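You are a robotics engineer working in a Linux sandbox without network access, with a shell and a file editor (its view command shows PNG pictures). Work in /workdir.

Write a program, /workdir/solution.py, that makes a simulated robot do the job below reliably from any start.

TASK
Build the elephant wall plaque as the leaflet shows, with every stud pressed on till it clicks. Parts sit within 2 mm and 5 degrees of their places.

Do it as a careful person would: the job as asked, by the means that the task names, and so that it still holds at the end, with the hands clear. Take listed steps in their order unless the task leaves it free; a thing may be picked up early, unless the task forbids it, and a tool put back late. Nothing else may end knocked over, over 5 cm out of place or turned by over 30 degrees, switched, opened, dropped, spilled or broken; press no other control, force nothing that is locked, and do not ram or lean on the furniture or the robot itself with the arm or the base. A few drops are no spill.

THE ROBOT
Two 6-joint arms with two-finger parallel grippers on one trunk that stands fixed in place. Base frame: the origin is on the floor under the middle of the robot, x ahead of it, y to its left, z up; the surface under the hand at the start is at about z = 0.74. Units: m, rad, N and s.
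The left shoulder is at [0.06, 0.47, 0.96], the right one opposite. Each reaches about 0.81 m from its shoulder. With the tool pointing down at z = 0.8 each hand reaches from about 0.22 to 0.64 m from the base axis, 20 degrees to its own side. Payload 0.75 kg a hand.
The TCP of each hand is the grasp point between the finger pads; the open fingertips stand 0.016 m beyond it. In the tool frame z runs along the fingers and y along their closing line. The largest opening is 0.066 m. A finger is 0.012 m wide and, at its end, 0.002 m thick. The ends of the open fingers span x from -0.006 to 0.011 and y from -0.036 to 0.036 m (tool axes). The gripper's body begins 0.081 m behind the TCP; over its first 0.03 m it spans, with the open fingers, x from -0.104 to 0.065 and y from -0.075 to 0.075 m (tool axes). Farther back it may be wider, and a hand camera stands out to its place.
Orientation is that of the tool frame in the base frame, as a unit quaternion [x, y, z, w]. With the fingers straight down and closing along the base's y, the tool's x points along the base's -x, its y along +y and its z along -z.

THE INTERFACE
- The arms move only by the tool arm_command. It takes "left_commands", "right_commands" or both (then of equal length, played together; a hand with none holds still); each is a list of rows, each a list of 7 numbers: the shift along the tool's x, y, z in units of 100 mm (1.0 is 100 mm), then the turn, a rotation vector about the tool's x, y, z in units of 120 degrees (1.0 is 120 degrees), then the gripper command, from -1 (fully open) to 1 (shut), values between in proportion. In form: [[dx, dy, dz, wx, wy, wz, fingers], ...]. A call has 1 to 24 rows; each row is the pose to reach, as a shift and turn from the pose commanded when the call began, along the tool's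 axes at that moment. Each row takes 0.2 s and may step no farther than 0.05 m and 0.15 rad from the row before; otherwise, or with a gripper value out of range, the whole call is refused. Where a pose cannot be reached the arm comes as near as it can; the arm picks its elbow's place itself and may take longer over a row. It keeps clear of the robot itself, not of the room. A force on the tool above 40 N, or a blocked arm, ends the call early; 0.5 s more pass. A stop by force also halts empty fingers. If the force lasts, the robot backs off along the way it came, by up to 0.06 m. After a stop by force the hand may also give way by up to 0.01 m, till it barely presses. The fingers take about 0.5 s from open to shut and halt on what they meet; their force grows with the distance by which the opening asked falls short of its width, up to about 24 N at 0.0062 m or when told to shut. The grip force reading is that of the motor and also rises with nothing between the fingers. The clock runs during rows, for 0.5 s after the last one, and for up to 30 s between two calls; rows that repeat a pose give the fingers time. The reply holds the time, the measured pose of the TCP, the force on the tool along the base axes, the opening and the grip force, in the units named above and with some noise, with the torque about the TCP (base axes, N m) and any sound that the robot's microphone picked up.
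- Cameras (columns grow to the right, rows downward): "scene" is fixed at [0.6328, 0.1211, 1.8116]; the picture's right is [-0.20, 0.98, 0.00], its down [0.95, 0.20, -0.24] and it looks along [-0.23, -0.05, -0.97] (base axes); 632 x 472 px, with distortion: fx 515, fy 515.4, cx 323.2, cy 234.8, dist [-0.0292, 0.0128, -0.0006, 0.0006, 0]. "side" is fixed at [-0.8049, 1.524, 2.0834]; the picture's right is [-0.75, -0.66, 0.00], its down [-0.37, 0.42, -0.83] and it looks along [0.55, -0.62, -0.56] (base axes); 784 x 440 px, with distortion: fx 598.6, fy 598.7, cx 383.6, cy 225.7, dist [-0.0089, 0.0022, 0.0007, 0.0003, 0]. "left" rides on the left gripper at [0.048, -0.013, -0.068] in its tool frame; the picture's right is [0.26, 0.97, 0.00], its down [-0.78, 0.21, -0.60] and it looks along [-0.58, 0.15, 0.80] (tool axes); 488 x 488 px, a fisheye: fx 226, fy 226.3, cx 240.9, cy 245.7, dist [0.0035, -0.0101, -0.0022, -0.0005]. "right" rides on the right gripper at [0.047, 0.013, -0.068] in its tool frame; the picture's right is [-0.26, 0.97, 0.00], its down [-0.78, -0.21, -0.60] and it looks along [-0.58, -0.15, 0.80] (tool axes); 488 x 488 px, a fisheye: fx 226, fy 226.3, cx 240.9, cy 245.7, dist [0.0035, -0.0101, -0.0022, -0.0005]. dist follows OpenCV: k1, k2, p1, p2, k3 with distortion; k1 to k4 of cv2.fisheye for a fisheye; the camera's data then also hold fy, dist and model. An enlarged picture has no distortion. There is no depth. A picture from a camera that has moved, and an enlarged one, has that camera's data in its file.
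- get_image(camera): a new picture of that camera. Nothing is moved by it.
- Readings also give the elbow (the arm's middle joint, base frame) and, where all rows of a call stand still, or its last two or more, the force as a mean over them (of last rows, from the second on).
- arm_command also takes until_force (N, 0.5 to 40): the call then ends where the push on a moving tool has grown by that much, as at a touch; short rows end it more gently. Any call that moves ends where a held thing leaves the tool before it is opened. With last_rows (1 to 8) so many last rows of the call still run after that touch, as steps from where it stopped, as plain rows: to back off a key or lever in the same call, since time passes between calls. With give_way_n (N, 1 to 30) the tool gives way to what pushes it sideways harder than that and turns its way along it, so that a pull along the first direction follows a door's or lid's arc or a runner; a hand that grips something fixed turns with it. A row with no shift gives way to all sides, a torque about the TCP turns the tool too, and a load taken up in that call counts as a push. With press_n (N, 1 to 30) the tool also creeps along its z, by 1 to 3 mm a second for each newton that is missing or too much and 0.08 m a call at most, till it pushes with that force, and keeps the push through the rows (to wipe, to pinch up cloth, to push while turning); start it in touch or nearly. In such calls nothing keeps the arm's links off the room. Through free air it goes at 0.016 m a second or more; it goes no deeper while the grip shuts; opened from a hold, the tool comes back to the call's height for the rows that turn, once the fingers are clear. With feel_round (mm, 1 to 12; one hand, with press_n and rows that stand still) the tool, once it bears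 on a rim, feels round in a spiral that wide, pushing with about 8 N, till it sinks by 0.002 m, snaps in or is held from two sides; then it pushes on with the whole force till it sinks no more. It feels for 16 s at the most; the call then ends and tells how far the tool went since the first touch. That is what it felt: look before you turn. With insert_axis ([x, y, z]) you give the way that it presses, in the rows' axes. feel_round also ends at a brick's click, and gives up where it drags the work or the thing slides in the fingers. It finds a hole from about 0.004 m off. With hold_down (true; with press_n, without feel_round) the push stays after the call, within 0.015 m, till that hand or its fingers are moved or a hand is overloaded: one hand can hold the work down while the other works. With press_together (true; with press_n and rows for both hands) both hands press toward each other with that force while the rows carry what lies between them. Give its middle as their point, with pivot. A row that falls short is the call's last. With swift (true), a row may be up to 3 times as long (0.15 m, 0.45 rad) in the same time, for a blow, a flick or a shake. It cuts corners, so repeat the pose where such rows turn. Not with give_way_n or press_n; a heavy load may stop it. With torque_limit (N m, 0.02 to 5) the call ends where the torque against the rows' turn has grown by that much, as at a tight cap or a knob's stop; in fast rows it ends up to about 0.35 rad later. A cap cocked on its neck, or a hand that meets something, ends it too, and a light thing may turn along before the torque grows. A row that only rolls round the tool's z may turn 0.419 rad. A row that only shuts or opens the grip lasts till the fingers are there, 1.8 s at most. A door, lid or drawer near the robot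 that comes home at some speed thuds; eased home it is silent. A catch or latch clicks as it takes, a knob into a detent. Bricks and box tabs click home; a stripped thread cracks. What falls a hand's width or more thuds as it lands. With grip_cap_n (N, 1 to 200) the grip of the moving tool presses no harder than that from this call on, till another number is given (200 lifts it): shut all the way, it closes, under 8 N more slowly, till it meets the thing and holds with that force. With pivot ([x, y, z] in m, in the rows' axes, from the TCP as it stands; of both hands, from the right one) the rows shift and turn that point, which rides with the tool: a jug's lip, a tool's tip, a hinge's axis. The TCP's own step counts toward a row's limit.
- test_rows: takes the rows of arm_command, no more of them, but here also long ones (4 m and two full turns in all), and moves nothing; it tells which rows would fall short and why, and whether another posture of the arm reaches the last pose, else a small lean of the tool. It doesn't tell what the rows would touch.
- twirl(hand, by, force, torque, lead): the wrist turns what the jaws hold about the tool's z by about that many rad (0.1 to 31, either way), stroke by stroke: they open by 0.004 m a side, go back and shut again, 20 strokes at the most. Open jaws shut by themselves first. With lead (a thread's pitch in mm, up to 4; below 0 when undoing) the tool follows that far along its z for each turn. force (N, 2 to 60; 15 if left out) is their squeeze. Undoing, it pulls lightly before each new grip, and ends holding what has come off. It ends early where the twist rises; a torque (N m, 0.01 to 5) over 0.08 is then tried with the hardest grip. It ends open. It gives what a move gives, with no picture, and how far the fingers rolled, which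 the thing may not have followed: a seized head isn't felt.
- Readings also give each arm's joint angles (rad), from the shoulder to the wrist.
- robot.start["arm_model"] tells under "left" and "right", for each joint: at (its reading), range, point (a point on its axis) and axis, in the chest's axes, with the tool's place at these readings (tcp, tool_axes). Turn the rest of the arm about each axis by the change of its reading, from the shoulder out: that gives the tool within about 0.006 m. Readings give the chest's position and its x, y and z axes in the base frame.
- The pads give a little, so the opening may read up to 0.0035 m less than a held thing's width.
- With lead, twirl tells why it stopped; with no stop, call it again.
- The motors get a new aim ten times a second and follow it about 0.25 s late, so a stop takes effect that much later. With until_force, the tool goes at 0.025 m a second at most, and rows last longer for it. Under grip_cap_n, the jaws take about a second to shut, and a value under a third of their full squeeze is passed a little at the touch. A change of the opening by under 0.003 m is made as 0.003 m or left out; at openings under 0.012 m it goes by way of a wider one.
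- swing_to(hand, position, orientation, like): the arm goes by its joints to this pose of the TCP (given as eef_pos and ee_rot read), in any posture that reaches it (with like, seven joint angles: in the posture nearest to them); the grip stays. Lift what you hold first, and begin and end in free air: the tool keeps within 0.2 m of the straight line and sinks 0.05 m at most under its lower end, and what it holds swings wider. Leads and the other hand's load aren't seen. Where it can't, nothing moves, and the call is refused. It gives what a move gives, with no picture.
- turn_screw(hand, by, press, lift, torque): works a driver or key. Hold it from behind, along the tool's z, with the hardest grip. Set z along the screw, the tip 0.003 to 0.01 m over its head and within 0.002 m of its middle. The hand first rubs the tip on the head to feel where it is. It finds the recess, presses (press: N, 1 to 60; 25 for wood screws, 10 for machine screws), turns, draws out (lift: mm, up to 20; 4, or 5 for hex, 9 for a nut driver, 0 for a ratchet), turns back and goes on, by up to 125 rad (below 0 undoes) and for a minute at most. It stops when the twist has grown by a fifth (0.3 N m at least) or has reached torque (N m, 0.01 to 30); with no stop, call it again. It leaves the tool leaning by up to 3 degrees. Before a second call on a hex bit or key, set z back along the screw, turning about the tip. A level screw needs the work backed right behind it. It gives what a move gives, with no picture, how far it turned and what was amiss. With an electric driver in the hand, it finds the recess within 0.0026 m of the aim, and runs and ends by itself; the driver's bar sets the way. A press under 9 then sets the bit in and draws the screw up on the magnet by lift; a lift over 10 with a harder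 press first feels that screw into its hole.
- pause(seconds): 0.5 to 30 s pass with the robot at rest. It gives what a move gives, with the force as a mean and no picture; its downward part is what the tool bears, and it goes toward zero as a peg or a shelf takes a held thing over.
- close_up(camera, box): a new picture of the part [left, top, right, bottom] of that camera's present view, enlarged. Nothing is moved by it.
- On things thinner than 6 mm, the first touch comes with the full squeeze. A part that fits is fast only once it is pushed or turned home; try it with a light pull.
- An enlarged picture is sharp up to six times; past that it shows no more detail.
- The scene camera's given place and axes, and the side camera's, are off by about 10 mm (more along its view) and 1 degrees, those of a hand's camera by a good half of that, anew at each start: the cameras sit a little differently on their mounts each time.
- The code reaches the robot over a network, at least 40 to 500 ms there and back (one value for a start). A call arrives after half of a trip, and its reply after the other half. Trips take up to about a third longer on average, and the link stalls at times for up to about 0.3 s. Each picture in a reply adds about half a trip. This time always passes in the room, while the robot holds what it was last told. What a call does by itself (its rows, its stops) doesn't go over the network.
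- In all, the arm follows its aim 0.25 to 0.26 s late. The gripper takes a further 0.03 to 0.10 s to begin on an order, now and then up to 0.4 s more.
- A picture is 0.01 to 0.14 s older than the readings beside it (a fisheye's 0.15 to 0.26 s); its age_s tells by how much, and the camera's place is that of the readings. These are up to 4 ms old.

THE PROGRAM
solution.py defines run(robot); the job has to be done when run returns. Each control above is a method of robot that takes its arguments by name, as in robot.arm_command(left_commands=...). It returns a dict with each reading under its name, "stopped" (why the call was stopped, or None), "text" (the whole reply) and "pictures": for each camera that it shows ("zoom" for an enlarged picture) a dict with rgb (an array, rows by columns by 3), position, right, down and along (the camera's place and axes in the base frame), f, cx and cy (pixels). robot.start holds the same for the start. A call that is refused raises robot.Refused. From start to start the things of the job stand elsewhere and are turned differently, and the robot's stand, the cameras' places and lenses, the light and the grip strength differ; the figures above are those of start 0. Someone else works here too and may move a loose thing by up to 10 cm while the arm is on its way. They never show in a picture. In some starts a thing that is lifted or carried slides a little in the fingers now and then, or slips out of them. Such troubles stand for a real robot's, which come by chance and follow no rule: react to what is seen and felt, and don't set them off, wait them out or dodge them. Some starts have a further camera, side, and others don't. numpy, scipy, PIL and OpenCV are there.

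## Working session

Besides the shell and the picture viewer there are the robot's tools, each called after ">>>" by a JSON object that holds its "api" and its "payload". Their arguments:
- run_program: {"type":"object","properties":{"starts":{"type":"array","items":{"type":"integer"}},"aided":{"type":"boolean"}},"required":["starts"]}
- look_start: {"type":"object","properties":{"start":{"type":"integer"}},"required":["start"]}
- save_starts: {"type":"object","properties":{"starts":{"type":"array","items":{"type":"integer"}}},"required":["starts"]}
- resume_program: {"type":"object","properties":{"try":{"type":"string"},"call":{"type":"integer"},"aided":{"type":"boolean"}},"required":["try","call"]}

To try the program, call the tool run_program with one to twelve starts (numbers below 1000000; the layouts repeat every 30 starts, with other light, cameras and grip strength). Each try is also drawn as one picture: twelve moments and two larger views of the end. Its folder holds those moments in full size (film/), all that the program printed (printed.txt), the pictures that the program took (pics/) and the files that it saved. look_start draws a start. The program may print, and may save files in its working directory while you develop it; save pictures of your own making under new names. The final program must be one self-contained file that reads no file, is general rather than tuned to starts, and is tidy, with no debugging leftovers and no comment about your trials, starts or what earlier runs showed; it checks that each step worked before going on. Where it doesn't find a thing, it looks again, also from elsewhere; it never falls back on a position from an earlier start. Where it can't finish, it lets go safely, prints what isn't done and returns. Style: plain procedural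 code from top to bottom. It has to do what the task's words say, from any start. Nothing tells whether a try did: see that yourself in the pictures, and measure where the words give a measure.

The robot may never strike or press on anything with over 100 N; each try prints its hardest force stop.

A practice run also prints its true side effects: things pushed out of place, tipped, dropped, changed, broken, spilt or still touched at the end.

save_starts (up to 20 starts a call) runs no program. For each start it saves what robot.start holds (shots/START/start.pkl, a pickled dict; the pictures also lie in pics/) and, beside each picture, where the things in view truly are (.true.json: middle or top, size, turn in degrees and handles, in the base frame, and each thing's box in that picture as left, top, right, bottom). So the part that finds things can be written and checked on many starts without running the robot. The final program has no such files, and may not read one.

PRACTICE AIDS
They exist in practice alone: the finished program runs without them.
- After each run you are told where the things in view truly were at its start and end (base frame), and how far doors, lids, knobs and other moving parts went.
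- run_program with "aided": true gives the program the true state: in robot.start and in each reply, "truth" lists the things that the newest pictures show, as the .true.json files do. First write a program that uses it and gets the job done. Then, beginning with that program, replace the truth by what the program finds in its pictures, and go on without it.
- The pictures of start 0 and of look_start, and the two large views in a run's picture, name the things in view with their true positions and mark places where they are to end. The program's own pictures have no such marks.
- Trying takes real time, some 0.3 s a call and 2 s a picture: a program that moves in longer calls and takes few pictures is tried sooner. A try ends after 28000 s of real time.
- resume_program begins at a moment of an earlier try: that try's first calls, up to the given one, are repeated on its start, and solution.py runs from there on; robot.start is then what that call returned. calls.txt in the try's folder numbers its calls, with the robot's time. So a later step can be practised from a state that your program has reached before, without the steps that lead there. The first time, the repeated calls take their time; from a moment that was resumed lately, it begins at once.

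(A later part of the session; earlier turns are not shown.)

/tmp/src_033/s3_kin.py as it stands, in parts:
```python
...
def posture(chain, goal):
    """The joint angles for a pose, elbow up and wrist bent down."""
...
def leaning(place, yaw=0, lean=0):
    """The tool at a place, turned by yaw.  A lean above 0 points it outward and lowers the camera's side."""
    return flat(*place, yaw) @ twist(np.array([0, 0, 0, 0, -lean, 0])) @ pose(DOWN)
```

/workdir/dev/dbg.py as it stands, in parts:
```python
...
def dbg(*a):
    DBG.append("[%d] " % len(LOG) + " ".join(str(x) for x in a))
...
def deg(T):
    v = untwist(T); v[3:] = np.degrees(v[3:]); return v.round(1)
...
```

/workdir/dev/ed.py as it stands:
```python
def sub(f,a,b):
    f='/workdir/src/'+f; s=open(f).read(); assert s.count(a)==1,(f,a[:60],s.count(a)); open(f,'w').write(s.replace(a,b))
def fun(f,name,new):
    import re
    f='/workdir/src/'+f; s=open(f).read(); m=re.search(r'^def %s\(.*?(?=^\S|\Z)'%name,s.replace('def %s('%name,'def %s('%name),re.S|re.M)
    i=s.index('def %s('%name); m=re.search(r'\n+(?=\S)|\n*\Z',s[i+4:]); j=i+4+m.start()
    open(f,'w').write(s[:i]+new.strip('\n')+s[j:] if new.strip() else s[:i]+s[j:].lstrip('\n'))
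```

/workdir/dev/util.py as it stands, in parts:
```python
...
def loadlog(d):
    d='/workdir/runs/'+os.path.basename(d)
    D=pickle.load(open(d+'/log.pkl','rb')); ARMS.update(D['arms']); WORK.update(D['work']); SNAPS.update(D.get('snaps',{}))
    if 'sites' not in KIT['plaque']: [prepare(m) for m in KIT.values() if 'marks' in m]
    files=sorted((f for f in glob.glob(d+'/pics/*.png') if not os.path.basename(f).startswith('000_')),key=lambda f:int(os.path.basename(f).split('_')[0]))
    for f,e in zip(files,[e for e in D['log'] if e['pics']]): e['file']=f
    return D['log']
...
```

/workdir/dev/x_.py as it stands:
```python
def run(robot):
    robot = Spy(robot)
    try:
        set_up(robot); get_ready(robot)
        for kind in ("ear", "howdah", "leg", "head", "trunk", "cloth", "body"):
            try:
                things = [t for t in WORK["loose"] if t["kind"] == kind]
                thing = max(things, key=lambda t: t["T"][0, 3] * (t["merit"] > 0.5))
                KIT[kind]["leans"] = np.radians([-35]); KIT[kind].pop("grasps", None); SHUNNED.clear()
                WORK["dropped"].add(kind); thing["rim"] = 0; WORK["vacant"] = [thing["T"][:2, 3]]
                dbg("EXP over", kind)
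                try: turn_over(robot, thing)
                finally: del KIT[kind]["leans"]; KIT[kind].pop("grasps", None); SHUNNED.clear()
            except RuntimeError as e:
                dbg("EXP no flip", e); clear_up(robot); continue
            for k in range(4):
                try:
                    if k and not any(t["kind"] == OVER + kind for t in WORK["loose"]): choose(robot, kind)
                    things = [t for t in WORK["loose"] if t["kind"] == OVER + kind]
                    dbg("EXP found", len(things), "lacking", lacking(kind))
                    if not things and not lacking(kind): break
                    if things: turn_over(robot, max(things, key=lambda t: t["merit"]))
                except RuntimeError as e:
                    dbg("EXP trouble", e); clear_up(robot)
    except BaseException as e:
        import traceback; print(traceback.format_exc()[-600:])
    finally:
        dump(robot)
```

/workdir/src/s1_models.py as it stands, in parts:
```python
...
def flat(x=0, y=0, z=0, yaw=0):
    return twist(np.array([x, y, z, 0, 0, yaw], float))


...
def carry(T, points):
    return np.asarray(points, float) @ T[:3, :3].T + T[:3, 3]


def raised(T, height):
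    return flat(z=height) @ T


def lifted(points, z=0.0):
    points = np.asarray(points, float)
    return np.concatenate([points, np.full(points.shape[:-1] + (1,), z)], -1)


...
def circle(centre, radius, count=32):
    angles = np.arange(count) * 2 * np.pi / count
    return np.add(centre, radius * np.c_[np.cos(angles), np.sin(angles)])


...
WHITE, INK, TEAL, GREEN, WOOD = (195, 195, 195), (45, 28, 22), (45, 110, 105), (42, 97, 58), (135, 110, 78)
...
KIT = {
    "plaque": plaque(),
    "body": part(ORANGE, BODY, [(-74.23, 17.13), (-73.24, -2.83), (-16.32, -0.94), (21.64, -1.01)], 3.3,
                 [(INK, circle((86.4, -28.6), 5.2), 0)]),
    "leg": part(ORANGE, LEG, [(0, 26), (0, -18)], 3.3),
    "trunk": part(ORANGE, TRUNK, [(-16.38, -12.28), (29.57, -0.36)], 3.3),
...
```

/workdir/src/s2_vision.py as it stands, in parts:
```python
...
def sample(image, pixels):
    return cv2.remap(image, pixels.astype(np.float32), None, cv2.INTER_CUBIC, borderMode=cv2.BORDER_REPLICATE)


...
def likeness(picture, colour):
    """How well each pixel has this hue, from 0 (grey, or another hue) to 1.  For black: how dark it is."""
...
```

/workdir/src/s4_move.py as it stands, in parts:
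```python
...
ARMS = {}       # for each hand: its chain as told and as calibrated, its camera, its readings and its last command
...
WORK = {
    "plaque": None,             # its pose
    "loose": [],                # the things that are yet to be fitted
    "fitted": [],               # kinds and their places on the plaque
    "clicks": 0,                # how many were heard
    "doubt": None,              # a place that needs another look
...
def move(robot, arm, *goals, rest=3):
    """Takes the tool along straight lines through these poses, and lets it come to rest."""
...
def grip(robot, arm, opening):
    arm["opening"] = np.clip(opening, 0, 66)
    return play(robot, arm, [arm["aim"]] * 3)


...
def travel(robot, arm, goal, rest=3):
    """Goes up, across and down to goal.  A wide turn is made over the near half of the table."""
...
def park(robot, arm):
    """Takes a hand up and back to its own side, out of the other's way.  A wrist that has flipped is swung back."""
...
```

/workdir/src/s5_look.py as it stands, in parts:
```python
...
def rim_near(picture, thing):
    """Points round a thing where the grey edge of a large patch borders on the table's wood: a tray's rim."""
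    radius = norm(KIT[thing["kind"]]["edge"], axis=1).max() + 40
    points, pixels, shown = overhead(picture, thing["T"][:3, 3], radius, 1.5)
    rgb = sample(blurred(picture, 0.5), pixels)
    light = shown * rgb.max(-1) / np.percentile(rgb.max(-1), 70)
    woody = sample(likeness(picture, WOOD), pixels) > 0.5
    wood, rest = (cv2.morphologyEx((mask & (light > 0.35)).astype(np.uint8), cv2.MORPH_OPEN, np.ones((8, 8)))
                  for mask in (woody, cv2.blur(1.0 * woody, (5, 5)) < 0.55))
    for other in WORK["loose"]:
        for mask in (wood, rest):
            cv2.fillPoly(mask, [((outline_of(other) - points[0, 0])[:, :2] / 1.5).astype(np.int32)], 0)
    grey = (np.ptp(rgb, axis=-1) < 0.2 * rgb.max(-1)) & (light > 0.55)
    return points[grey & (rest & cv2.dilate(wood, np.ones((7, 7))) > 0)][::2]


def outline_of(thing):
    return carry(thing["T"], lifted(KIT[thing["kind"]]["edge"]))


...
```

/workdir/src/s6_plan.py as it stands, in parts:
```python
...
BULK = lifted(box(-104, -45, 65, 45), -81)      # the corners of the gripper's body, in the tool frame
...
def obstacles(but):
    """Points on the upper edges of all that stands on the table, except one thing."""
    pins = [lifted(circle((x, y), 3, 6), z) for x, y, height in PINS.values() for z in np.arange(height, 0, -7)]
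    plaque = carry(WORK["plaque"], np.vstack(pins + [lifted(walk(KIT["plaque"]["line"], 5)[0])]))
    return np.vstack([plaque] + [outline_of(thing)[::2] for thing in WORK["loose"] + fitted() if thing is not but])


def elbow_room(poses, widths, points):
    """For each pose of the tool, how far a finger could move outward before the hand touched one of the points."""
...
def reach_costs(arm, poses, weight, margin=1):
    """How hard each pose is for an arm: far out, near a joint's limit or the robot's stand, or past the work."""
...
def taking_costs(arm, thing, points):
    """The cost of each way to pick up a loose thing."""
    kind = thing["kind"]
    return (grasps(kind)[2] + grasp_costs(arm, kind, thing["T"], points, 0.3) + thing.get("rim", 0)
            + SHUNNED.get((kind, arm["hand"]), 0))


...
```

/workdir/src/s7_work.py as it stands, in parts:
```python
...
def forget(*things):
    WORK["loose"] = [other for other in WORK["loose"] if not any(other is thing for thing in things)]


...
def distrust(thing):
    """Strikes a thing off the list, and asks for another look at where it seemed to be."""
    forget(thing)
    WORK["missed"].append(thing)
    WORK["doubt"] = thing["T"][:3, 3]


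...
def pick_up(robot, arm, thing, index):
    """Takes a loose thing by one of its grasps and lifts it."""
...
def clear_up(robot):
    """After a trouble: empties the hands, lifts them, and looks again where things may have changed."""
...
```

```bash
cd /workdir; cat src/s3_kin.py src/s4_move.py
```

```text
# ---------------------------------------------------------------- the arms' geometry

JOINTS = [0, 1, 3, 4, 5, 6]             # the third of the seven readings is no joint
DOWN = np.diag([-1.0, 1.0, -1.0])       # the tool pointing down, its camera toward the robot
TIP = np.array([1.5, 0, 16])            # midway between the fingers' ends, in the tool frame
WRIST = np.array([0, 0, -200])
STIFFNESS = np.array([43, 265, 227, 10.4, 37, 10.4]) * 1000     # of the joints, in N mm a radian
STRETCH = 592                           # the farthest the wrist goes from the shoulder
BEND = 0.3                              # the least it is bent


def read_chain(start, hand):
    """An arm's joints and tool as the robot tells them."""
    model = start["arm_model"][hand]
    chest = pose(np.array(start["chest axes"]).T, 1000 * np.array(start["chest position"]))
    axes = np.array(model["axis"])[JOINTS] @ chest[:3, :3].T
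    tool = pose(Rotation.from_matrix(np.array(model["tool_axes"]).T).as_matrix(), 1000 * np.array(model["tcp"]))
    return {"at": np.array(model["at"])[JOINTS], "range": np.array(model["range"])[JOINTS],
            "points": carry(chest, 1000 * np.array(model["point"])[JOINTS]),
            "axes": axes / norm(axes, axis=1)[:, None], "tool": chest @ tool}


def read_tool(reply, hand):
    return pose(Rotation.from_quat(reply[hand + "_ee_rot"]).as_matrix(), 1000 * np.array(reply[hand + "_eef_pos"]))


def read_camera(picture):
    axes = np.array([picture["right"], picture["down"], picture["along"]]).T
    return pose(Rotation.from_matrix(axes).as_matrix(), 1000 * np.array(picture["position"]))


def forward(chain, q):
    """The tool's pose at joint angles q, and the 6 x 6 Jacobian of its shift and turn."""
    T, points, axes = np.eye(4), np.zeros((6, 3)), np.zeros((6, 3))
    for k in range(6):
        points[k], axes[k] = carry(T, chain["points"][k]), T[:3, :3] @ chain["axes"][k]
        turn = cv2.Rodrigues(chain["axes"][k] * (q[k] - chain["at"][k]))[0]
        T = T @ pose(turn, chain["points"][k] - turn @ chain["points"][k])
    T = T @ chain["tool"]
    return T, np.vstack([np.cross(axes, T[:3, 3] - points).T, axes.T])


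def gap(T, goal):
    """The shift and the turn, both along the base's axes, that lead from T to goal."""
    return np.r_[goal[:3, 3] - T[:3, 3], Rotation.from_matrix(goal[:3, :3] @ T[:3, :3].T).as_rotvec()]


def solve(chain, goal, q):
    """The joint angles near q that bring the tool to goal."""
    for _ in range(20):
        T, jacobian = forward(chain, q)
        step = np.linalg.solve(jacobian.T @ jacobian + 1e-5 * np.eye(6), jacobian.T @ gap(T, goal))
        q = q + step / max(1, np.abs(step).max() / 0.3)
        if np.abs(step).max() < 1e-5:
            break
    return q


def stretch(chain, T):
    return norm(carry(T, WRIST) - chain["points"][1])


def drawn_in(chain, T, limit=STRETCH):
    """The pose, shifted level toward the shoulder if the wrist would be farther from it than limit."""
    out = carry(T, WRIST) - chain["points"][1]
    share = min(1, np.sqrt(max(limit ** 2 - out[2] ** 2, 1)) / norm(out[:2]))
    return flat(*(share - 1) * out[:2]) @ T


def wrist_bends(chain, poses):
    """For poses of the tool: the forearm's direction, the elbow's axis and how far the wrist bends down about it."""
    out = poses[:, :3, :3] @ WRIST + poses[:, :3, 3] - chain["points"][1]
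    bearing = np.arctan2(out[:, 1], out[:, 0])
    slope = np.arctan2(out[:, 2], norm(out[:, :2], axis=1)) - np.arccos(np.minimum(norm(out, axis=1), 600) / 606)
    forearm = np.c_[np.cos(bearing) * np.cos(slope), np.sin(bearing) * np.cos(slope), np.sin(slope)]
    hinge, along = np.c_[-np.sin(bearing), np.cos(bearing), 0 * bearing], poses[:, :3, 2]
    return forearm, hinge, np.arctan2((np.cross(forearm, along) * hinge).sum(1), (forearm * along).sum(1))


def kept_bent(chain, T):
    """The pose, tipped inward where the wrist would be so straight that it might flip over."""
    _, hinge, bend = wrist_bends(chain, T[None])
    return pose(cv2.Rodrigues(hinge[0] * max(0, BEND - bend[0]))[0] @ T[:3, :3], T[:3, 3])


def upper_arm(out):
    """The shoulder's angle that puts the wrist at out from it, with the elbow up."""
    rise = np.arctan2(out[..., 2], norm(out[..., :2], axis=-1))
    return np.pi / 2 - 0.197 - rise - np.arccos(np.minimum(norm(out, axis=-1), 600) / 606)


def posture(chain, goal):
    """The joint angles for a pose, elbow up and wrist bent down."""
    out = carry(goal, WRIST) - chain["points"][1]
    bearing, sign = np.arctan2(out[1], out[0]), np.sign(chain["axes"][0, 2])
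    shoulder, elbow = upper_arm(out), 2 * np.arccos(min(norm(out), 600) / 606) + 0.197
    roll = bearing - np.arctan2(-goal[0, 1], goal[1, 1])
    q = solve(chain, goal, np.array([sign * bearing, shoulder, elbow, 0, np.pi - shoulder - elbow, sign * roll]))
    return np.r_[q[:5], (q[5] + np.pi) % (2 * np.pi) - np.pi]


def line(chain, q, goal):
    """Joint angles along a straight line to goal.  The tool turns about the vertical, so its load stays level."""
    start, change = forward(chain, q)[0], posture(chain, kept_bent(chain, goal)) - q
    turn = goal[:3, :3] @ start[:3, :3].T
    spin = np.arctan2(turn[1, 0] - turn[0, 1], turn[0, 0] + turn[1, 1])
    spin += 2 * np.pi * np.round((np.sign(chain["axes"][0, 2]) * (change[0] - change[5]) - spin) / (2 * np.pi))
    lean = Rotation.from_matrix(flat(yaw=-spin)[:3, :3] @ turn).as_rotvec()
    shift = goal[:3, 3] - start[:3, 3]
    count = int(max(np.hypot(spin, norm(lean)) / 0.11, norm(shift) / 25)) + 1
    path = []
    for share in np.arange(1, count + 1) / count:
        rotation = flat(yaw=share * spin)[:3, :3] @ cv2.Rodrigues(share * lean)[0] @ start[:3, :3]
        T = kept_bent(chain, pose(rotation, start[:3, 3] + share * shift))
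        q = solve(chain, drawn_in(chain, T, STRETCH + 6), q)
        path.append(q)
    return path


def leaning(place, yaw=0, lean=0):
    """The tool at a place, turned by yaw.  A lean above 0 points it outward and lowers the camera's side."""
    return flat(*place, yaw) @ twist(np.array([0, 0, 0, 0, -lean, 0])) @ pose(DOWN)


# ---------------------------------------------------------------- moving

ARMS = {}       # for each hand: its chain as told and as calibrated, its camera, its readings and its last command
SHUNNED = {}    # for a kind of thing and a hand: an added cost for each grasp, after a trouble
WORK = {
    "plaque": None,             # its pose
    "loose": [],                # the things that are yet to be fitted
    "fitted": [],               # kinds and their places on the plaque
    "clicks": 0,                # how many were heard
    "doubt": None,              # a place that needs another look
    "tried": [],                # places where the held thing couldn't be laid down
    "missed": [],               # things that a close look didn't bear out
    "dropped": set(),           # the kinds that have fallen out of the fingers
    "vacant": [],               # places off the plaque from which things were taken
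    "slides": [],               # how far the hands have slid the plaque, each time
}


def set_up(robot):
    for hand in ("left", "right"):
        chain = read_chain(robot.start, hand)
        lens = robot.start["pictures"][hand]
        mount = inv(read_tool(robot.start, hand)) @ read_camera(lens)
        ARMS[hand] = {"hand": hand, "told": chain, "true": chain, "mount": mount, "camera": mount,
                      "lens": lens, "opening": 66, "way": np.zeros(6), "load": None, "thing": None}
    note(robot.start)
    for arm in ARMS.values():
        arm["aim"] = arm["q"] + sag(arm, arm["q"])[0]
    for model in KIT.values():
        if "marks" in model:
            prepare(model)


def note(reply):
    """Keeps a reply's readings.  The joint angles are coarse, so the tool's pose is blended into them."""
    for hand, arm in ARMS.items():
        q = np.array(reply[hand + "_joint angles"])[JOINTS]
        T, jacobian = forward(arm["told"], q)
        weights = 0.0007 / np.repeat([0.1, 0.0008], 3)
        rows, misses = jacobian * weights[:, None], gap(T, read_tool(reply, hand)) * weights
        arm["q"] = q + np.linalg.solve(rows.T @ rows + np.eye(6), rows.T @ misses)
        arm["width"], arm["push"] = 1000 * reply[hand + "_gripper_width"], reply[hand + "_ft_force"][2]
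    WORK["clicks"] += any(sound in str(reply.get("heard", "")) for sound in ("snap", "click"))
    if reply.get("heard"): dbg("HEARD", reply["heard"])  #D


def tool(arm):
    return forward(arm["true"], arm["q"])[0]


def sag(arm, q):
    """How far each joint's command has to lie beyond q for the arm's weight, and how far for its friction."""
    lever = -forward(arm["told"], q)[1][2, 1] / 500
    return (np.array([0, 9.8 - 29.4 * lever, -9, 0, 0, 0]) / 1000,
            np.array([5.5, 15.2 * lever - 2.8, 7, 2, 2.5, 4.5]) / 1000)


def play(robot, arm, aims):
    """Sends joint commands as rows, split where a step would be too long.  Returns the last reply."""
    path = [arm["aim"]]
    for aim in aims:
        step = gap(forward(arm["told"], path[-1])[0], forward(arm["told"], aim)[0])
        path += list(np.linspace(path[-1], aim, int(max(norm(step[:3]) / 42, norm(step[3:]) / 0.135)) + 2)[1:])
    for first in range(1, len(path), 24):
        base = inv(forward(arm["told"], arm["aim"])[0])
        steps = [untwist(base @ forward(arm["told"], aim)[0]) for aim in path[first:first + 24]]
        rows = [np.r_[v[:3] / 100, v[3:] / np.radians(120), 1 - arm["opening"] / 33] for v in steps]
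        reply = robot.arm_command(**{arm["hand"] + "_commands": np.round(rows, 5).tolist()})
        note(reply)
        arm["aim"] = arm["q"] if reply["stopped"] else path[first:first + 24][-1]
        if any("out of reach" in key for key in reply):
            arm["aim"], reply = arm["q"] + sag(arm, arm["q"])[0], dict(reply, stopped="it is out of reach")
        if reply["stopped"]:
            dbg("STOPPED", reply["stopped"])  #D
            break
    return reply


def move(robot, arm, *goals, rest=3):
    """Takes the tool along straight lines through these poses, and lets it come to rest."""
    path, aims = [arm["q"]], []
    for goal in goals:
        path += line(arm["true"], path[-1], goal)
    for before, q in zip(path, path[1:]):
        arm["way"] = np.clip(arm["way"] + (q - before) / 0.002, -1, 1)
        weight, friction = sag(arm, q)
        aims.append(q + weight + arm["way"] * friction)
    stopped = play(robot, arm, aims + aims[-1:] * rest)["stopped"]
    if stopped or np.abs(arm["q"] - path[-1]).max() > 0.3:
        raise RuntimeError(f"the {arm['hand']} arm didn't get to its goal ({stopped or 'it went astray'})")
    if rest:
        weight, friction = sag(arm, arm["q"])
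        slack = np.clip(arm["aim"] - arm["q"] - weight, -friction - 0.008, friction + 0.008)
        arm["aim"] = arm["q"] + weight + 0.6 * slack + 0.4 * arm["way"] * friction


def nudge(robot, arm, shift):
    """Shifts the command without any turn, which the arm follows most truly."""
    count = int(norm(shift) / 8) + 1
    start = forward(arm["told"], arm["aim"])[0]
    shift = start[:3, :3] @ forward(arm["true"], arm["aim"])[0][:3, :3].T @ shift
    aims = [solve(arm["told"], flat(*shift * (k + 1) / count) @ start, arm["aim"]) for k in range(count)]
    return play(robot, arm, aims + aims[-1:])


def ease(robot, arm):
    """Takes the push off whatever the tool bears on."""
    play(robot, arm, [arm["q"] + sag(arm, arm["q"])[0]] * 2)


def grip(robot, arm, opening):
    arm["opening"] = np.clip(opening, 0, 66)
    return play(robot, arm, [arm["aim"]] * 3)


def sink(robot, arm, goal, point, gates, room, force=7, skid=np.inf):
    """Lowers the tool to goal, or till the push reads force (N) or makes it skid.  Returns the height that is left.

    It steers a point that rides with the tool.  A gate is a height at which something could be met;
    there the point has to be in line to within room."""
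    waits = []
    for _ in range(48):
        T, jacobian = forward(arm["true"], arm["q"])
        miss = carry(goal, point) - carry(T, point)
        height, miss = -miss[2], miss * [1, 1, 0]
        TRACE.append("%.1f/%.1f/%.0f" % (height, norm(miss), arm["push"]))  #D
        if height < 0.7 or arm["push"] > force + max(0, stretch(arm["true"], T) - 520) / 25:
            break
        if arm["push"] > 5.5 and norm(miss) > skid and height < max(gates):
            break
        if gates and height < max(gates) - 2:
            miss = miss * max(0, 1 - 0.4 / (norm(miss) + 1e-9))
        gate = max([gate for gate in gates if gate < height + 1], default=None)
        if gate is None:
            drop = min(height + 0.3, np.clip(stretch(arm["true"], T) / 70, 3.5, 7) if arm["push"] < 5 else 3)
        elif height > gate + 5:
            drop = min(height - gate - 3.5, 7)
        elif norm(miss) > room and waits.count(gate) < 9:
            drop, waits = 0.4 * (height > gate + 1.6), waits + [gate]
        else:
            drop = min(max(height - gate, 0) + 3, height + 0.3)
        across = jacobian[:3, 0] / norm(jacobian[:3, 0])
        shift = np.clip(0.45 * miss, -3, 3) - [0, 0, drop]
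        if abs(miss @ across) > 0.25:
            way = np.sign(miss @ across)
            shift += (way - arm["way"][0]) * 0.0039 * jacobian[:3, 0]
            arm["way"][0] = way
        if nudge(robot, arm, shift)["stopped"]:
            raise RuntimeError(f"the {arm['hand']} arm was stopped on its way down")
    dbg("sink s%.0f" % stretch(arm["true"], tool(arm)), " ".join(TRACE)); TRACE.clear()  #D
    return height


def bearing_on(arm, point, forces):
    """How far beyond its place each soft joint has to be commanded for these forces at a point of the tool."""
    T, jacobian = forward(arm["true"], arm["q"])
    return np.asarray(forces) @ (jacobian[:3] + np.cross(jacobian[3:].T, T[:3, :3] @ point).T) / STIFFNESS


def wriggle(robot, arm, point):
    """Bears lightly on a point of the tool and leans to all sides, so that a hole slips over its pin's bevel."""
    slack = arm["q"] + sag(arm, arm["q"])[0]
    leans = np.vstack([circle((0, 0), 1.6, 14), np.zeros((2, 2))])
    before = carry(tool(arm), point)  #D
    play(robot, arm, list(slack + bearing_on(arm, point, lifted(leans, -10))))
    dbg("wriggle", carry(tool(arm), point) - before, arm["push"])  #D


def press(robot, arm, point, force, depth):
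    """Pushes a point of the tool straight down, harder each time, till a click, this force (N) or this depth."""
    clicks, start, slack, sunk = WORK["clicks"], tool(arm), arm["aim"] - arm["q"], 0
    for push in np.arange(4, force + 8, 4):
        aim = solve(arm["true"], raised(start, -sunk), arm["q"]) + slack + bearing_on(arm, point, (0, 0, -push))
        reply = play(robot, arm, [aim] * 2)
        sunk = carry(start, point)[2] - carry(tool(arm), point)[2]
        TRACE.append("%.1f(%.1f,%.1f)%.0fN" % (sunk, *(carry(tool(arm), point) - carry(start, point))[:2], arm["push"]))  #D
        if reply["stopped"] or WORK["clicks"] > clicks or arm["push"] > force or sunk > depth:
            break
    dbg("press", " ".join(TRACE)); TRACE.clear()  #D
    ease(robot, arm)


def drag(robot, arm, shift):
    """Moves the tool level in small steps, with whatever it bears on."""
    goal = flat(*shift, -0.3) @ tool(arm)
    for _ in range(24):
        miss = gap(tool(arm), goal)[:3]
        TRACE.append("%s%.0f" % (miss.round(), arm["push"]))  #D
        if miss[:2] @ shift < 2 * norm(shift) or nudge(robot, arm, np.clip(0.7 * miss, -4, 4))["stopped"]:
            break
    dbg("drag", " ".join(TRACE)); TRACE.clear()  #D


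def travel(robot, arm, goal, rest=3):
    """Goes up, across and down to goal.  A wide turn is made over the near half of the table."""
    start, stops = tool(arm), []
    wide = norm(gap(start, goal)[3:]) > 0.5
    for T in (start, goal):
        T = raised(T, max(0, WORK["plaque"][2, 3] + 62 - carry(T, TIP)[2]))
        stops.append([T, flat(x=(np.clip(T[0, 3], 285, WORK["plaque"][0, 3] - 20) - T[0, 3]) * wide) @ T])
    way = [start] + stops[0] + stops[1][::-1] + [goal]
    move(robot, arm, *[T for before, T in zip(way, way[1:]) if T is goal or norm(gap(before, T)) > 2], rest=rest)


def flipped(arm):
    return arm["q"][4] < 0 or abs(arm["q"][3]) > 2 or tool(arm)[2, 2] > -0.4


def park(robot, arm):
    """Takes a hand up and back to its own side, out of the other's way.  A wrist that has flipped is swung back."""
    home = leaning(arm["told"]["points"][1] * [1, 0.9, 0] + [240, 0, 950])
    if flipped(arm):
        nudge(robot, arm, np.array([0, 0, 100]))
        note(robot.swing_to(hand=arm["hand"], position=(home[:3, 3] / 1000).tolist(), orientation=[0, 1, 0, 0],
                            like=np.insert(posture(arm["told"], home), 2, 0).tolist()))
        arm["aim"] = posture(arm["told"], home)
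    elif norm(gap(tool(arm), home)[:3]) > 30:
        if WORK["plaque"] is None:
            move(robot, arm, home, rest=0)
        else:
            travel(robot, arm, home, rest=0)


def take_turn(robot, arm):
    for other in ARMS.values():
        if other is not arm:
            park(robot, other)
```

```bash
cd /workdir; grep -H "EXP\|END\|TROUBLE" runs/035_start74/dbg.txt | cut -c1-200 | tail -32; tail -12 runs/035_start46/dbg.txt | cut -c1-200; cat runs/035_start46/printed.txt | tail; ls runs/035_start74 runs/035_start74/film
```

```text
runs/035_start74/dbg.txt:[83] EXP over ear
runs/035_start74/dbg.txt:[102] END 1.2 [442.23 473.46 810.97] [-0.17 -0.97 -0.17] [-0.45  0.97  1.51  0.97  1.76 -2.6 ]
runs/035_start74/dbg.txt:[112] EXP found 1 lacking False
runs/035_start74/dbg.txt:[117] EXP trouble a tray's rim is in the way beside the overturned ear
runs/035_start74/dbg.txt:[120] EXP found 1 lacking False
runs/035_start74/dbg.txt:[126] EXP trouble the overturned ear isn't where it was
runs/035_start74/dbg.txt:[135] EXP found 1 lacking False
runs/035_start74/dbg.txt:[138] EXP trouble a tray's rim is in the way beside the overturned ear
runs/035_start74/dbg.txt:[141] EXP found 1 lacking False
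runs/035_start74/dbg.txt:[154] END 1.3 [442.86 476.01 810.97] [-0.17 -0.97 -0.17] [-0.45  0.97  1.5   0.97  1.77 -2.59]
runs/035_start74/dbg.txt:[163] EXP over howdah
runs/035_start74/dbg.txt:[184] END 11.2 [ 464.36 -115.24  810.97] [-0.34  0.93 -0.17] [ 0.34  1.03  1.36  1.52  1.4  -2.3 ]
runs/035_start74/dbg.txt:[203] EXP found 1 lacking False
runs/035_start74/dbg.txt:[207] EXP trouble a tray's rim is in the way beside the overturned howdah
runs/035_start74/dbg.txt:[210] EXP found 1 lacking False
runs/035_start74/dbg.txt:[223] END 12.8 [ 467.98 -111.68  810.97] [-0.34  0.93 -0.17] [ 0.35  1.04  1.33  1.52  1.4  -2.28]
runs/035_start74/dbg.txt:[233] EXP found 0 lacking False
runs/035_start74/dbg.txt:[233] EXP over leg
runs/035_start74/dbg.txt:[248] EXP no flip there is no room to turn the leg
runs/035_start74/dbg.txt:[270] EXP over head
runs/035_start74/dbg.txt:[287] EXP no flip there is no room to turn the head
runs/035_start74/dbg.txt:[300] EXP over trunk
runs/035_start74/dbg.txt:[314] EXP no flip there is no room to turn the trunk
runs/035_start74/dbg.txt:[327] EXP over cloth
runs/035_start74/dbg.txt:[345] END 1.5 [575.09 445.89 811.14] [ 0.17 -0.97 -0.17] [-0.35  1.08  1.23  1.34  1.55 -2.32]
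runs/035_start74/dbg.txt:[359] EXP found 1 lacking False
runs/035_start74/dbg.txt:[379] END 0.0 [576.74 442.8  811.14] [ 0.34 -0.93 -0.17] [-0.34  1.    1.43  1.47  1.41 -2.41]
runs/035_start74/dbg.txt:[391] EXP found 0 lacking False
runs/035_start74/dbg.txt:[391] EXP over body
runs/035_start74/dbg.txt:[397] EXP no flip the left arm didn't get to its goal (it is out of reach)
[100] TIME 109 cpu 25 mem 314
[102] sink s488 12.7/2.9/3 8.4/5.0/2 5.4/4.4/3 2.9/1.7/0 1.7/1.2/2 1.1/1.2/5 1.1/1.2/6 1.0/1.4/7 0.5/1.5/8
[107] EXP over howdah
[107] TURN right 2.2 [ 576.8 -170.6  726.2   -0.     0.   -45.8]
[112] measure howdah outline 82 0.95 [-2.  -5.   5.7 -0.1  0.1 -0.1] lines 439 0.97 [-2.1 -4.8  4.8  0.   0.1 -0.1]
[115] measure howdah outline 82 0.95 [ 0.2 -0.3  1.2 -0.1  0.   0. ] lines 430 0.95 [ 0.1 -0.2  0.4  0.  -0.  -0. ]
[118] sink s514 18.1/1.0/4 12.3/0.8/2 4.7/0.2/4 -0.1/0.4/3
[119] picked howdah left -0.1 width 53.1/53.1
[122] measure howdah outline 74 0.86 [-0.2 -0.   0.5 -0.2  0.5  0.1] lines 425 0.94 [-0.4  0.  -0.1 -0.1 -0.   0.1]
[122] EXP no flip there is no room to turn the howdah
[125] STOPPED stopped in row 15 (right hand): the held thing left the tool; the commanded pose is now the measured one
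[125] TIME 127 cpu 26 mem 314
^^^^^^^^^^^^^^^^^^^^^^^^^^^
  File "solution.py", line 794, in travel
    move(robot, arm, *[T for before, T in zip(way, way[1:]) if T is goal or norm(gap(before, T)) > 2], rest=rest)
    ~~~~^^^^^^^^^^^^^^^^^^^^^^^^^^^^^^^^^^^^^^^^^^^^^^^^^^^^^^^^^^^^^^^^^^^^^^^^^^^^^^^^^^^^^^^^^^^^^^^^^^^^^^^^^
  File "solution.py", line 682, in move
    raise RuntimeError(f"the {arm['hand']} arm didn't get to its goal ({stopped or 'it went astray'})")
RuntimeError: the right arm didn't get to its goal (stopped in row 15 (right hand): the held thing left the tool; the commanded pose is now the measured one)

runs/035_start74:
calls.txt
dbg.txt
film
film.png
log.pkl
pics
printed.txt
solution.py

runs/035_start74/film:
00_0s.png
01_27s.png
02_64s.png
03_88s.png
04_118s.png
05_157s.png
06_226s.png
07_287s.png
08_361s.png
09_457s.png
10_636s.png
11_739s.png
```

View /workdir/start0/pics/000_scene.png

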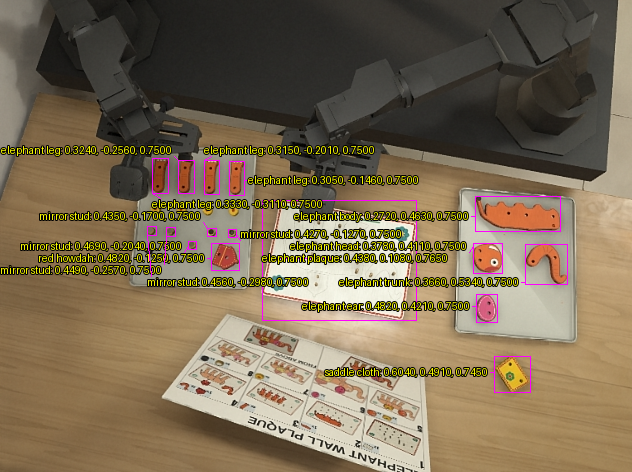

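```bash
cd /workdir; cat dev/util.py | head -60; cat dev/mk.sh dev/final.sh dev/mkr.sh; sed -n 1,200p dev/dbg.py
```

```text
import json,pickle,sys,os,time,glob
import numpy as np
for f in sorted(glob.glob('/workdir/src/s[0-9]*.py'))+['/workdir/dev/dbg.py']: exec(compile(open(f).read(),f,'exec'))
np.set_printoptions(precision=2, suppress=True, linewidth=200)
def deg6(T):
    v=untwist(T); v[3:]=np.degrees(v[3:]); return v
def overlay(p,items,scale=1):
    im=cv2.resize(p['rgb'][:,:,::-1],None,fx=scale,fy=scale,interpolation=cv2.INTER_CUBIC)
    for model,fit in items:
        T=inv(p['pose'])@fit['T']
        if 'sites' in model and not fit.get('outline'): S=model['sites']
        else:
            eye,rims,n=inv(T)[:3,3],model['rims'],model['outward']; S=rims[(((rims-eye)*eye[2]/(eye[2]-rims[...,2:]))*n).sum(-1).argmax(0),np.arange(len(n))]
        uv=(project(p,carry(T,S))+.5)*scale-.5; g=np.zeros(len(uv),bool); g[[i for i in fit.get('good',[]) if i<len(g)]]=True
        for q,ok in zip(uv,g): cv2.circle(im,tuple(np.round(q*16).astype(int)),12,(0,255,0) if ok else (255,0,0),-1,cv2.LINE_AA,4)
    return im
def grid(ims,n=3,size=None):
    if size: ims=[cv2.resize(i,(size,size),interpolation=cv2.INTER_AREA) for i in ims]
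    ims=list(ims)+[np.zeros_like(ims[0])]*(-len(ims)%n); cv2.imwrite('/tmp/a.png',np.vstack([np.hstack(ims[i:i+n]) for i in range(0,len(ims),n)]))
def last(k=1): return sorted(glob.glob('/workdir/runs/*'))[-k]
def truth(s):
    th={}
    for f in glob.glob(f'/workdir/shots/{s}/pics/*.true.json'):
        for t in json.load(open(f))['things']: th[(t['name'],tuple(t['centre']))]=t
    return list(th.values())
def loadlog(d):
    d='/workdir/runs/'+os.path.basename(d)
    D=pickle.load(open(d+'/log.pkl','rb')); ARMS.update(D['arms']); WORK.update(D['work']); SNAPS.update(D.get('snaps',{}))
    if 'sites' not in KIT['plaque']: [prepare(m) for m in KIT.values() if 'marks' in m]
    files=sorted((f for f in glob.glob(d+'/pics/*.png') if not os.path.basename(f).startswith('000_')),key=lambda f:int(os.path.basename(f).split('_')[0]))
    for f,e in zip(files,[e for e in D['log'] if e['pics']]): e['file']=f
    return D['log']
def pic(e):
    c,p=list(e['pics'].items())[0]; p=dict(p)
    p['rgb']=cv2.imdecode(p['png'],1) if 'png' in p else cv2.imread(e['file'])[:,:,::-1].copy()
    return p
def plot(series,title='',w=260,h=220):
    im=np.full((h,w,3),255,np.uint8); P=np.vstack([np.c_[x,y] for x,y,c in series]); lo,hi=P.min(0),P.max(0); sp=np.maximum(hi-lo,1e-9)
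    f=lambda p:np.round((p-lo)/sp*[w-20,-(h-40)]+[10,h-20]).astype(int)
    z=f(np.zeros(2)); cv2.line(im,(0,z[1]),(w,z[1]),(200,200,200)); cv2.line(im,(z[0],0),(z[0],h),(200,200,200))
    for x,y,c in series:
        for p in f(np.c_[x,y]): cv2.circle(im,tuple(map(int,p)),1,c,-1)
    cv2.putText(im,'%s y %.3g..%.3g'%(title,lo[1],hi[1]),(2,12),0,.4,(0,0,0)); cv2.putText(im,'x %.3g..%.3g'%(lo[0],hi[0]),(2,h-5),0,.4,(0,0,0)); cv2.rectangle(im,(0,0),(w-1,h-1),(0,0,0))
    return im
#!/bin/sh
# mk.sh exp.py : experiment on top of src (without s9)
cd /workdir; cat src/s[0-9]*.py dev/dbg.py dev/$1 > solution.py; python -m py_compile solution.py
#!/bin/sh
cd /workdir; cat src/s[0-9]*.py | grep -v '#D$' > solution.py; python -m py_compile solution.py; wc -l solution.py
#!/bin/sh
# mkr.sh exp.py run call : experiment resumed from a snapshot
cd /workdir; cat src/s[0-9]*.py dev/dbg.py > solution.py
python - <<F >> solution.py
import pickle,base64
print("SNAP = %r" % base64.b64encode(pickle.load(open("runs/$2/log.pkl","rb"))["snaps"][$3]).decode())
F
cat dev/$1 >> solution.py; python -m py_compile solution.py


# ---- debugging aids (stripped from the final build)
import pickle, time, resource
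np.set_printoptions(precision=2, suppress=True, linewidth=200)
TRACE, LOG, DBG, SNAPS, RECENT, BEGUN = [], [], [], {}, [], time.time()
LIMIT = 6000
def dbg(*a):
    DBG.append("[%d] " % len(LOG) + " ".join(str(x) for x in a))
def slim(p):
    return {k: v for k, v in p.items() if isinstance(k, str) and k != "rgb"}
class Spy:
    def __init__(s, robot): s.robot = robot; s.start = robot.start; s.Refused = robot.Refused
    def __getattr__(s, name):
        def f(**k):
            if time.time() - BEGUN > LIMIT: raise KeyboardInterrupt("time limit")
            r = getattr(s.robot, name)(**k)
            LOG.append({"name": name, "args": k, "reply": {a: b for a, b in r.items() if a not in ("pictures", "text")}, "pics": dict(r.get("pictures") or {}),
                        "plaque": WORK["plaque"], "q": {h: (a["q"], a.get("aim")) for h, a in ARMS.items()}})
            if LOG[-1]["pics"]: RECENT.append(LOG[-1])
            while len(RECENT) > 4:
                e = RECENT.pop(0); e["pics"] = {c: slim(p) for c, p in e["pics"].items()}
            if len(LOG) % 50 == 0:
                dbg("TIME %.0f cpu %.0f mem %d" % (time.time() - BEGUN, time.process_time(), resource.getrusage(0).ru_maxrss // 1024))
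                open("dbg.txt", "w").write("\n".join(DBG) + "\n")
            return r
        return f
def dump(robot):
    for e in RECENT: e["pics"] = {c: slim(p) for c, p in e["pics"].items()}
    arms = {h: dict(a, lens=slim(a["lens"])) for h, a in ARMS.items()}
    dbg("TIME %.0f cpu %.0f mem %d" % (time.time() - BEGUN, time.process_time(), resource.getrusage(0).ru_maxrss // 1024))
    pickle.dump({"log": LOG, "arms": arms, "work": WORK, "snaps": SNAPS}, open("log.pkl", "wb"))
    open("dbg.txt", "w").write("\n".join(DBG) + "\n")
def deg(T):
    v = untwist(T); v[3:] = np.degrees(v[3:]); return v.round(1)
def snapshot():
    SNAPS[len(LOG)] = pickle.dumps(({h: dict(a, lens=slim(a["lens"])) for h, a in ARMS.items()}, WORK))
def restore(text):
    import base64
    arms, work = pickle.loads(base64.b64decode(text)); ARMS.update(arms); WORK.update(work)
    for m in KIT.values():
        if "marks" in m: prepare(m)
```

```bash
cd /workdir/dev; cat > /tmp/t1.py <<'E'
import sys; sys.path.insert(0,'/workdir/dev')
from util import *
loadlog('035_start61')
print(WORK['plaque'][:3,3])
for hand,ys in (('left',range(150,651,50)),('right',range(-450,51,50))):
    arm=ARMS[hand]; print(hand, list(ys))
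    for x in range(250,700,50):
        row=[]
        for y in ys:
            ends=np.array([leaning((x,y,WORK['plaque'][2,3]+48),yaw,np.radians(80)) for yaw in np.radians(np.arange(0,360,10))])
            c=reach_costs(arm,ends,0.3); row.append('%5.1f/%2d'%(c.min(),np.isfinite(c).sum()))
        print(x,' '.join(row))
E
python /tmp/t1.py
```

```text
[473.64  99.8  744.95]
left [150, 200, 250, 300, 350, 400, 450, 500, 550, 600, 650]
250   inf/ 0   inf/ 0   inf/ 0   inf/ 0   inf/ 0   inf/ 0   inf/ 0   inf/ 0   inf/ 0   inf/ 0   inf/ 0
300   inf/ 0   inf/ 0   inf/ 0   inf/ 0   inf/ 0   inf/ 0   inf/ 0   inf/ 0   inf/ 0   inf/ 0   inf/ 0
350   inf/ 0   inf/ 0   inf/ 0   inf/ 0   inf/ 0   inf/ 0   inf/ 0   inf/ 0   inf/ 0   inf/ 0   inf/ 0
400   inf/ 0   inf/ 0   inf/ 0   inf/ 0   inf/ 0   inf/ 0   inf/ 0   inf/ 0   inf/ 0   inf/ 0   inf/ 0
450   inf/ 0   inf/ 0   inf/ 0   inf/ 0   inf/ 0   inf/ 0   inf/ 0   inf/ 0   inf/ 0   inf/ 0   inf/ 0
500   inf/ 0   inf/ 0   inf/ 0   inf/ 0   inf/ 0   inf/ 0   inf/ 0   inf/ 0   inf/ 0   inf/ 0   inf/ 0
550   inf/ 0   inf/ 0   inf/ 0   inf/ 0   inf/ 0   inf/ 0   inf/ 0   inf/ 0   inf/ 0   inf/ 0   inf/ 0
600   inf/ 0   inf/ 0   inf/ 0   inf/ 0   inf/ 0   inf/ 0   inf/ 0   inf/ 0   inf/ 0   inf/ 0   inf/ 0
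650   inf/ 0   inf/ 0   inf/ 0   inf/ 0   inf/ 0   inf/ 0   inf/ 0   inf/ 0   inf/ 0   inf/ 0   inf/ 0
right [-450, -400, -350, -300, -250, -200, -150, -100, -50, 0, 50]
250   inf/ 0   inf/ 0   inf/ 0   inf/ 0   inf/ 0   inf/ 0   inf/ 0   inf/ 0   inf/ 0   inf/ 0   inf/ 0
300   inf/ 0   inf/ 0   inf/ 0   inf/ 0   inf/ 0   inf/ 0   inf/ 0   inf/ 0   inf/ 0   inf/ 0   inf/ 0
350   inf/ 0   inf/ 0   inf/ 0   inf/ 0   inf/ 0   inf/ 0   inf/ 0   inf/ 0   inf/ 0   inf/ 0   inf/ 0
400   inf/ 0   inf/ 0   inf/ 0   inf/ 0   inf/ 0   inf/ 0   inf/ 0   inf/ 0   inf/ 0   inf/ 0   inf/ 0
450   inf/ 0   inf/ 0   inf/ 0   inf/ 0   inf/ 0   inf/ 0   inf/ 0   inf/ 0   inf/ 0   inf/ 0   inf/ 0
500   inf/ 0   inf/ 0   inf/ 0   inf/ 0   inf/ 0   inf/ 0   inf/ 0   inf/ 0   inf/ 0   inf/ 0   inf/ 0
550   inf/ 0   inf/ 0   inf/ 0   inf/ 0   inf/ 0   inf/ 0   inf/ 0   inf/ 0   inf/ 0   inf/ 0   inf/ 0
600   inf/ 0   inf/ 0   inf/ 0   inf/ 0   inf/ 0   inf/ 0   inf/ 0   inf/ 0   inf/ 0   inf/ 0   inf/ 0
650   inf/ 0   inf/ 0   inf/ 0   inf/ 0   inf/ 0   inf/ 0   inf/ 0   inf/ 0   inf/ 0   inf/ 0   inf/ 0
```

```bash
cd /workdir/dev; sed -i 's/+48)/+56.5)/' /tmp/t1.py; python /tmp/t1.py
```

```text
[473.64  99.8  744.95]
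left [150, 200, 250, 300, 350, 400, 450, 500, 550, 600, 650]
250   0.4/11   0.7/ 7   inf/ 0   inf/ 0   inf/ 0   inf/ 0   inf/ 0   inf/ 0   inf/ 0   inf/ 0   0.8/ 6
300   0.2/14   0.4/16   0.6/12   0.8/ 6   inf/ 0   inf/ 0   inf/ 0   inf/ 0   0.9/ 5   0.7/11   0.5/15
350   0.0/10   0.2/14   0.3/16   0.5/15   0.6/13   0.7/11   0.7/11   0.6/12   0.5/14   0.4/17   0.2/15
400   0.0/ 8   0.0/10   0.1/12   0.2/14   0.2/15   0.3/14   0.3/16   0.3/16   0.2/15   0.1/13   0.0/10
450   0.0/ 5   0.0/ 7   0.0/ 8   0.0/ 9   0.0/10   0.0/12   0.0/11   0.0/10   0.0/10   0.0/ 8   0.0/ 7
500   0.3/ 2   0.0/ 4   0.0/ 6   0.0/ 8   0.0/ 6   0.0/ 7   0.0/ 7   0.0/ 7   0.0/ 7   0.0/ 6   0.0/ 5
550   inf/ 0   1.5/ 1   0.3/ 2   0.1/ 3   0.1/ 4   0.0/ 4   0.0/ 4   0.0/ 4   0.1/ 4   0.2/ 3   0.6/ 2
600   inf/ 0   inf/ 0   inf/ 0   1.9/ 1   0.6/ 1   0.5/ 1   0.5/ 2   0.5/ 1   2.0/ 1   inf/ 0   inf/ 0
650   inf/ 0   inf/ 0   inf/ 0   inf/ 0   inf/ 0   inf/ 0   inf/ 0   inf/ 0   inf/ 0   inf/ 0   inf/ 0
right [-450, -400, -350, -300, -250, -200, -150, -100, -50, 0, 50]
250   inf/ 0   inf/ 0   inf/ 0   inf/ 0   inf/ 0   0.6/ 7   0.3/ 7   0.2/ 5   0.6/ 4   2.3/ 2   3.9/ 1
300   inf/ 0   inf/ 0   inf/ 0   inf/ 0   0.7/11   0.4/14   0.1/12   0.0/ 9   0.0/ 6   0.2/ 3   inf/ 0
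350   inf/ 0   inf/ 0   inf/ 0   0.7/11   0.5/16   0.2/14   0.0/11   0.0/ 7   0.0/ 4   0.2/ 2   inf/ 0
400   0.8/ 6   0.8/ 9   0.6/13   0.4/16   0.2/14   0.0/12   0.0/ 8   0.0/ 5   0.1/ 3   0.7/ 1   inf/ 0
450   0.5/15   0.4/16   0.3/15   0.1/12   0.0/11   0.0/ 8   0.0/ 6   0.1/ 4   0.4/ 2   inf/ 0   inf/ 0
500   0.1/13   0.1/12   0.0/10   0.0/ 9   0.0/ 7   0.0/ 5   0.1/ 4   inf/ 0   inf/ 0   inf/ 0   inf/ 0
550   0.0/ 9   0.0/ 8   0.0/ 7   0.0/ 6   0.0/ 4   0.3/ 3   0.4/ 2   inf/ 0   inf/ 0   inf/ 0   inf/ 0
600   0.0/ 5   0.0/ 5   0.0/ 4   0.2/ 3   0.2/ 2  11.0/ 1   inf/ 0   inf/ 0   inf/ 0   inf/ 0   inf/ 0
650   0.1/ 3   0.4/ 2   0.3/ 1   inf/ 0   inf/ 0   inf/ 0   inf/ 0   inf/ 0   inf/ 0   inf/ 0   inf/ 0
```

```bash
cd /workdir/dev; cat > e_.py <<'E'
from ed import *
fun('s7_work.py','turn_over','''def tipping_pose(arm):
    """The pose in which a hand leans nearly level, with its load just over a free spot of the table."""
    points, poses, options = obstacles(arm["thing"]), [], []
    for yaw in np.radians(np.arange(0, 360, 10)):
        T = leaning((0, 0, 0), yaw, np.radians(80))
        held = carry(T @ arm["load"], KIT[arm["thing"]["kind"]]["rims"].reshape(-1, 3))
        height = WORK["plaque"][2, 3] + 6 - min(held[:, 2].min(), carry(T, BULK)[:, 2].min())
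        poses.append(flat(*-held[:, :2].mean(0), height) @ T)
    around = np.vstack([(0, 0), circle((0, 0), 45, 8), circle((0, 0), 90, 8)])
    for spot in WORK["vacant"]:
        for shift in np.vstack([lifted(around), lifted(around, 14)]):
            ends, free = flat(*lifted(spot) + shift) @ poses, norm(points[:, :2] - spot - shift[:2], axis=1).min()
            costs = reach_costs(arm, ends, 0.3) + norm(shift * [1, 1, 3]) / 20 + (max(0, 60 - free) / 15) ** 2
            costs[elbow_room(ends, np.zeros(len(ends)), points) < 0] = np.inf
            if np.isfinite(costs.min()):
                options.append((costs.min(), ends[costs.argmin()]))
    if not options:
        raise RuntimeError(f"there is no room to turn the {arm['thing']['kind']}")
    dbg("END %.1f" % min(cost for cost, _ in options), len(options))  #D
    return min(options, key=lambda option: option[0])[1]


def turn_over(robot, thing):
    """Takes an overturned part with the hand leaning far, tips it well past upright and lets it topple face up."""
    costs = np.array([taking_costs(arm, thing, obstacles(thing)) for arm in ARMS.values()])
    which, index = np.unravel_index(costs.argmin(), costs.shape)
    arm = list(ARMS.values())[which]
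    dbg("TURN", arm["hand"], "%.1f" % costs.min(), deg(thing["T"]))  #D
    if not np.isfinite(costs.min()):
        distrust(thing)
        raise RuntimeError(f"no hand can take the {thing['kind']}")
    pick_up(robot, arm, thing, index)
    end = tipping_pose(arm)
    dbg("END", end[:3, 3], end[:3, 2], posture(arm["true"], end))  #D
    above = leaning(end[:3, 3] + [0, 0, 70], np.arctan2(-end[0, 1], end[1, 1]))
    travel(robot, arm, above, rest=0)
    move(robot, arm, raised(end, 40), end)
    grip(robot, arm, 66)
    WORK["doubt"], arm["load"], arm["thing"] = end[:3, 3], None, None
    forget(thing)
    move(robot, arm, raised(end @ flat(z=-40), 20), raised(end @ flat(z=-40), 70), above)
    clear_up(robot)
''')
sub('s5_look.py','''    woody = sample(likeness(picture, WOOD), pixels) > 0.5
    wood, rest = (cv2.morphologyEx((mask & (light > 0.35)).astype(np.uint8), cv2.MORPH_OPEN, np.ones((8, 8)))
                  for mask in (woody, cv2.blur(1.0 * woody, (5, 5)) < 0.55))
    for other in WORK["loose"]:
        for mask in (wood, rest):
            cv2.fillPoly(mask, [((outline_of(other) - points[0, 0])[:, :2] / 1.5).astype(np.int32)], 0)
    grey = (np.ptp(rgb, axis=-1) < 0.2 * rgb.max(-1)) & (light > 0.55)
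    return points[grey & (rest & cv2.dilate(wood, np.ones((7, 7))) > 0)][::2]
''','''    woody, free = sample(likeness(picture, WOOD), pixels) > 0.5, np.ones(shown.shape, np.uint8)
    for other in WORK["loose"]:
        cv2.fillPoly(free, [((outline_of(other) - points[0, 0])[:, :2] / 1.5).astype(np.int32)], 0)
    wood, rest = (cv2.morphologyEx((mask & (light > 0.35)).astype(np.uint8), cv2.MORPH_OPEN, np.ones((8, 8)))
                  for mask in (woody & free, cv2.blur(1.0 * woody, (5, 5)) < 0.55))
    grey = (np.ptp(rgb, axis=-1) < 0.2 * rgb.max(-1)) & (light > 0.55)
    return points[grey & (free & rest & cv2.dilate(wood, np.ones((7, 7))) > 0)][::2]
''')
sub('s9_run.py','''    try:
        clear_up(robot)
        for arm in ARMS.values():
            park(robot, arm)
    except (RuntimeError, robot.Refused) as trouble:
        print(f"The hands couldn't be drawn back: {trouble}.")
''','''    for _ in range(5):
        try:
            clear_up(robot)
            for arm in ARMS.values():
                park(robot, arm)
            break
        except (RuntimeError, robot.Refused) as trouble:
            print(f"The hands aren't drawn back yet: {trouble}.")
''')
E
python e_.py; cat ed.py; cat full.py
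python - <<'E'
s=open('/workdir/dev/x_.py').read()
s=s.replace('''dbg("EXP no flip", e); clear_up(robot); continue''','''dbg("EXP no flip", e); safe(robot); continue''').replace('''dbg("EXP trouble", e); clear_up(robot)''','''dbg("EXP trouble", e); safe(robot)''')
s=s.replace('''WORK["vacant"] = [thing["T"][:2, 3]]''','''WORK["vacant"] = []''')
s='''def safe(robot):
    for _ in range(3):
        try: return clear_up(robot)
        except RuntimeError as e: dbg("EXP clear", e)
'''+s
open('/workdir/dev/x_.py','w').write(s)
E
cd /workdir; sh dev/mk.sh x_.py
```

```text
def sub(f,a,b):
    f='/workdir/src/'+f; s=open(f).read(); assert s.count(a)==1,(f,a[:60],s.count(a)); open(f,'w').write(s.replace(a,b))
def fun(f,name,new):
    import re
    f='/workdir/src/'+f; s=open(f).read(); m=re.search(r'^def %s\(.*?(?=^\S|\Z)'%name,s.replace('def %s('%name,'def %s('%name),re.S|re.M)
    i=s.index('def %s('%name); m=re.search(r'\n+(?=\S)|\n*\Z',s[i+4:]); j=i+4+m.start()
    open(f,'w').write(s[:i]+new.strip('\n')+s[j:] if new.strip() else s[:i]+s[j:].lstrip('\n'))
job = run
def run(robot):
    robot = Spy(robot)
    try:
        job(robot)
    except BaseException as e:
        import traceback; print(traceback.format_exc()[-400:])
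    finally:
        dump(robot)
```

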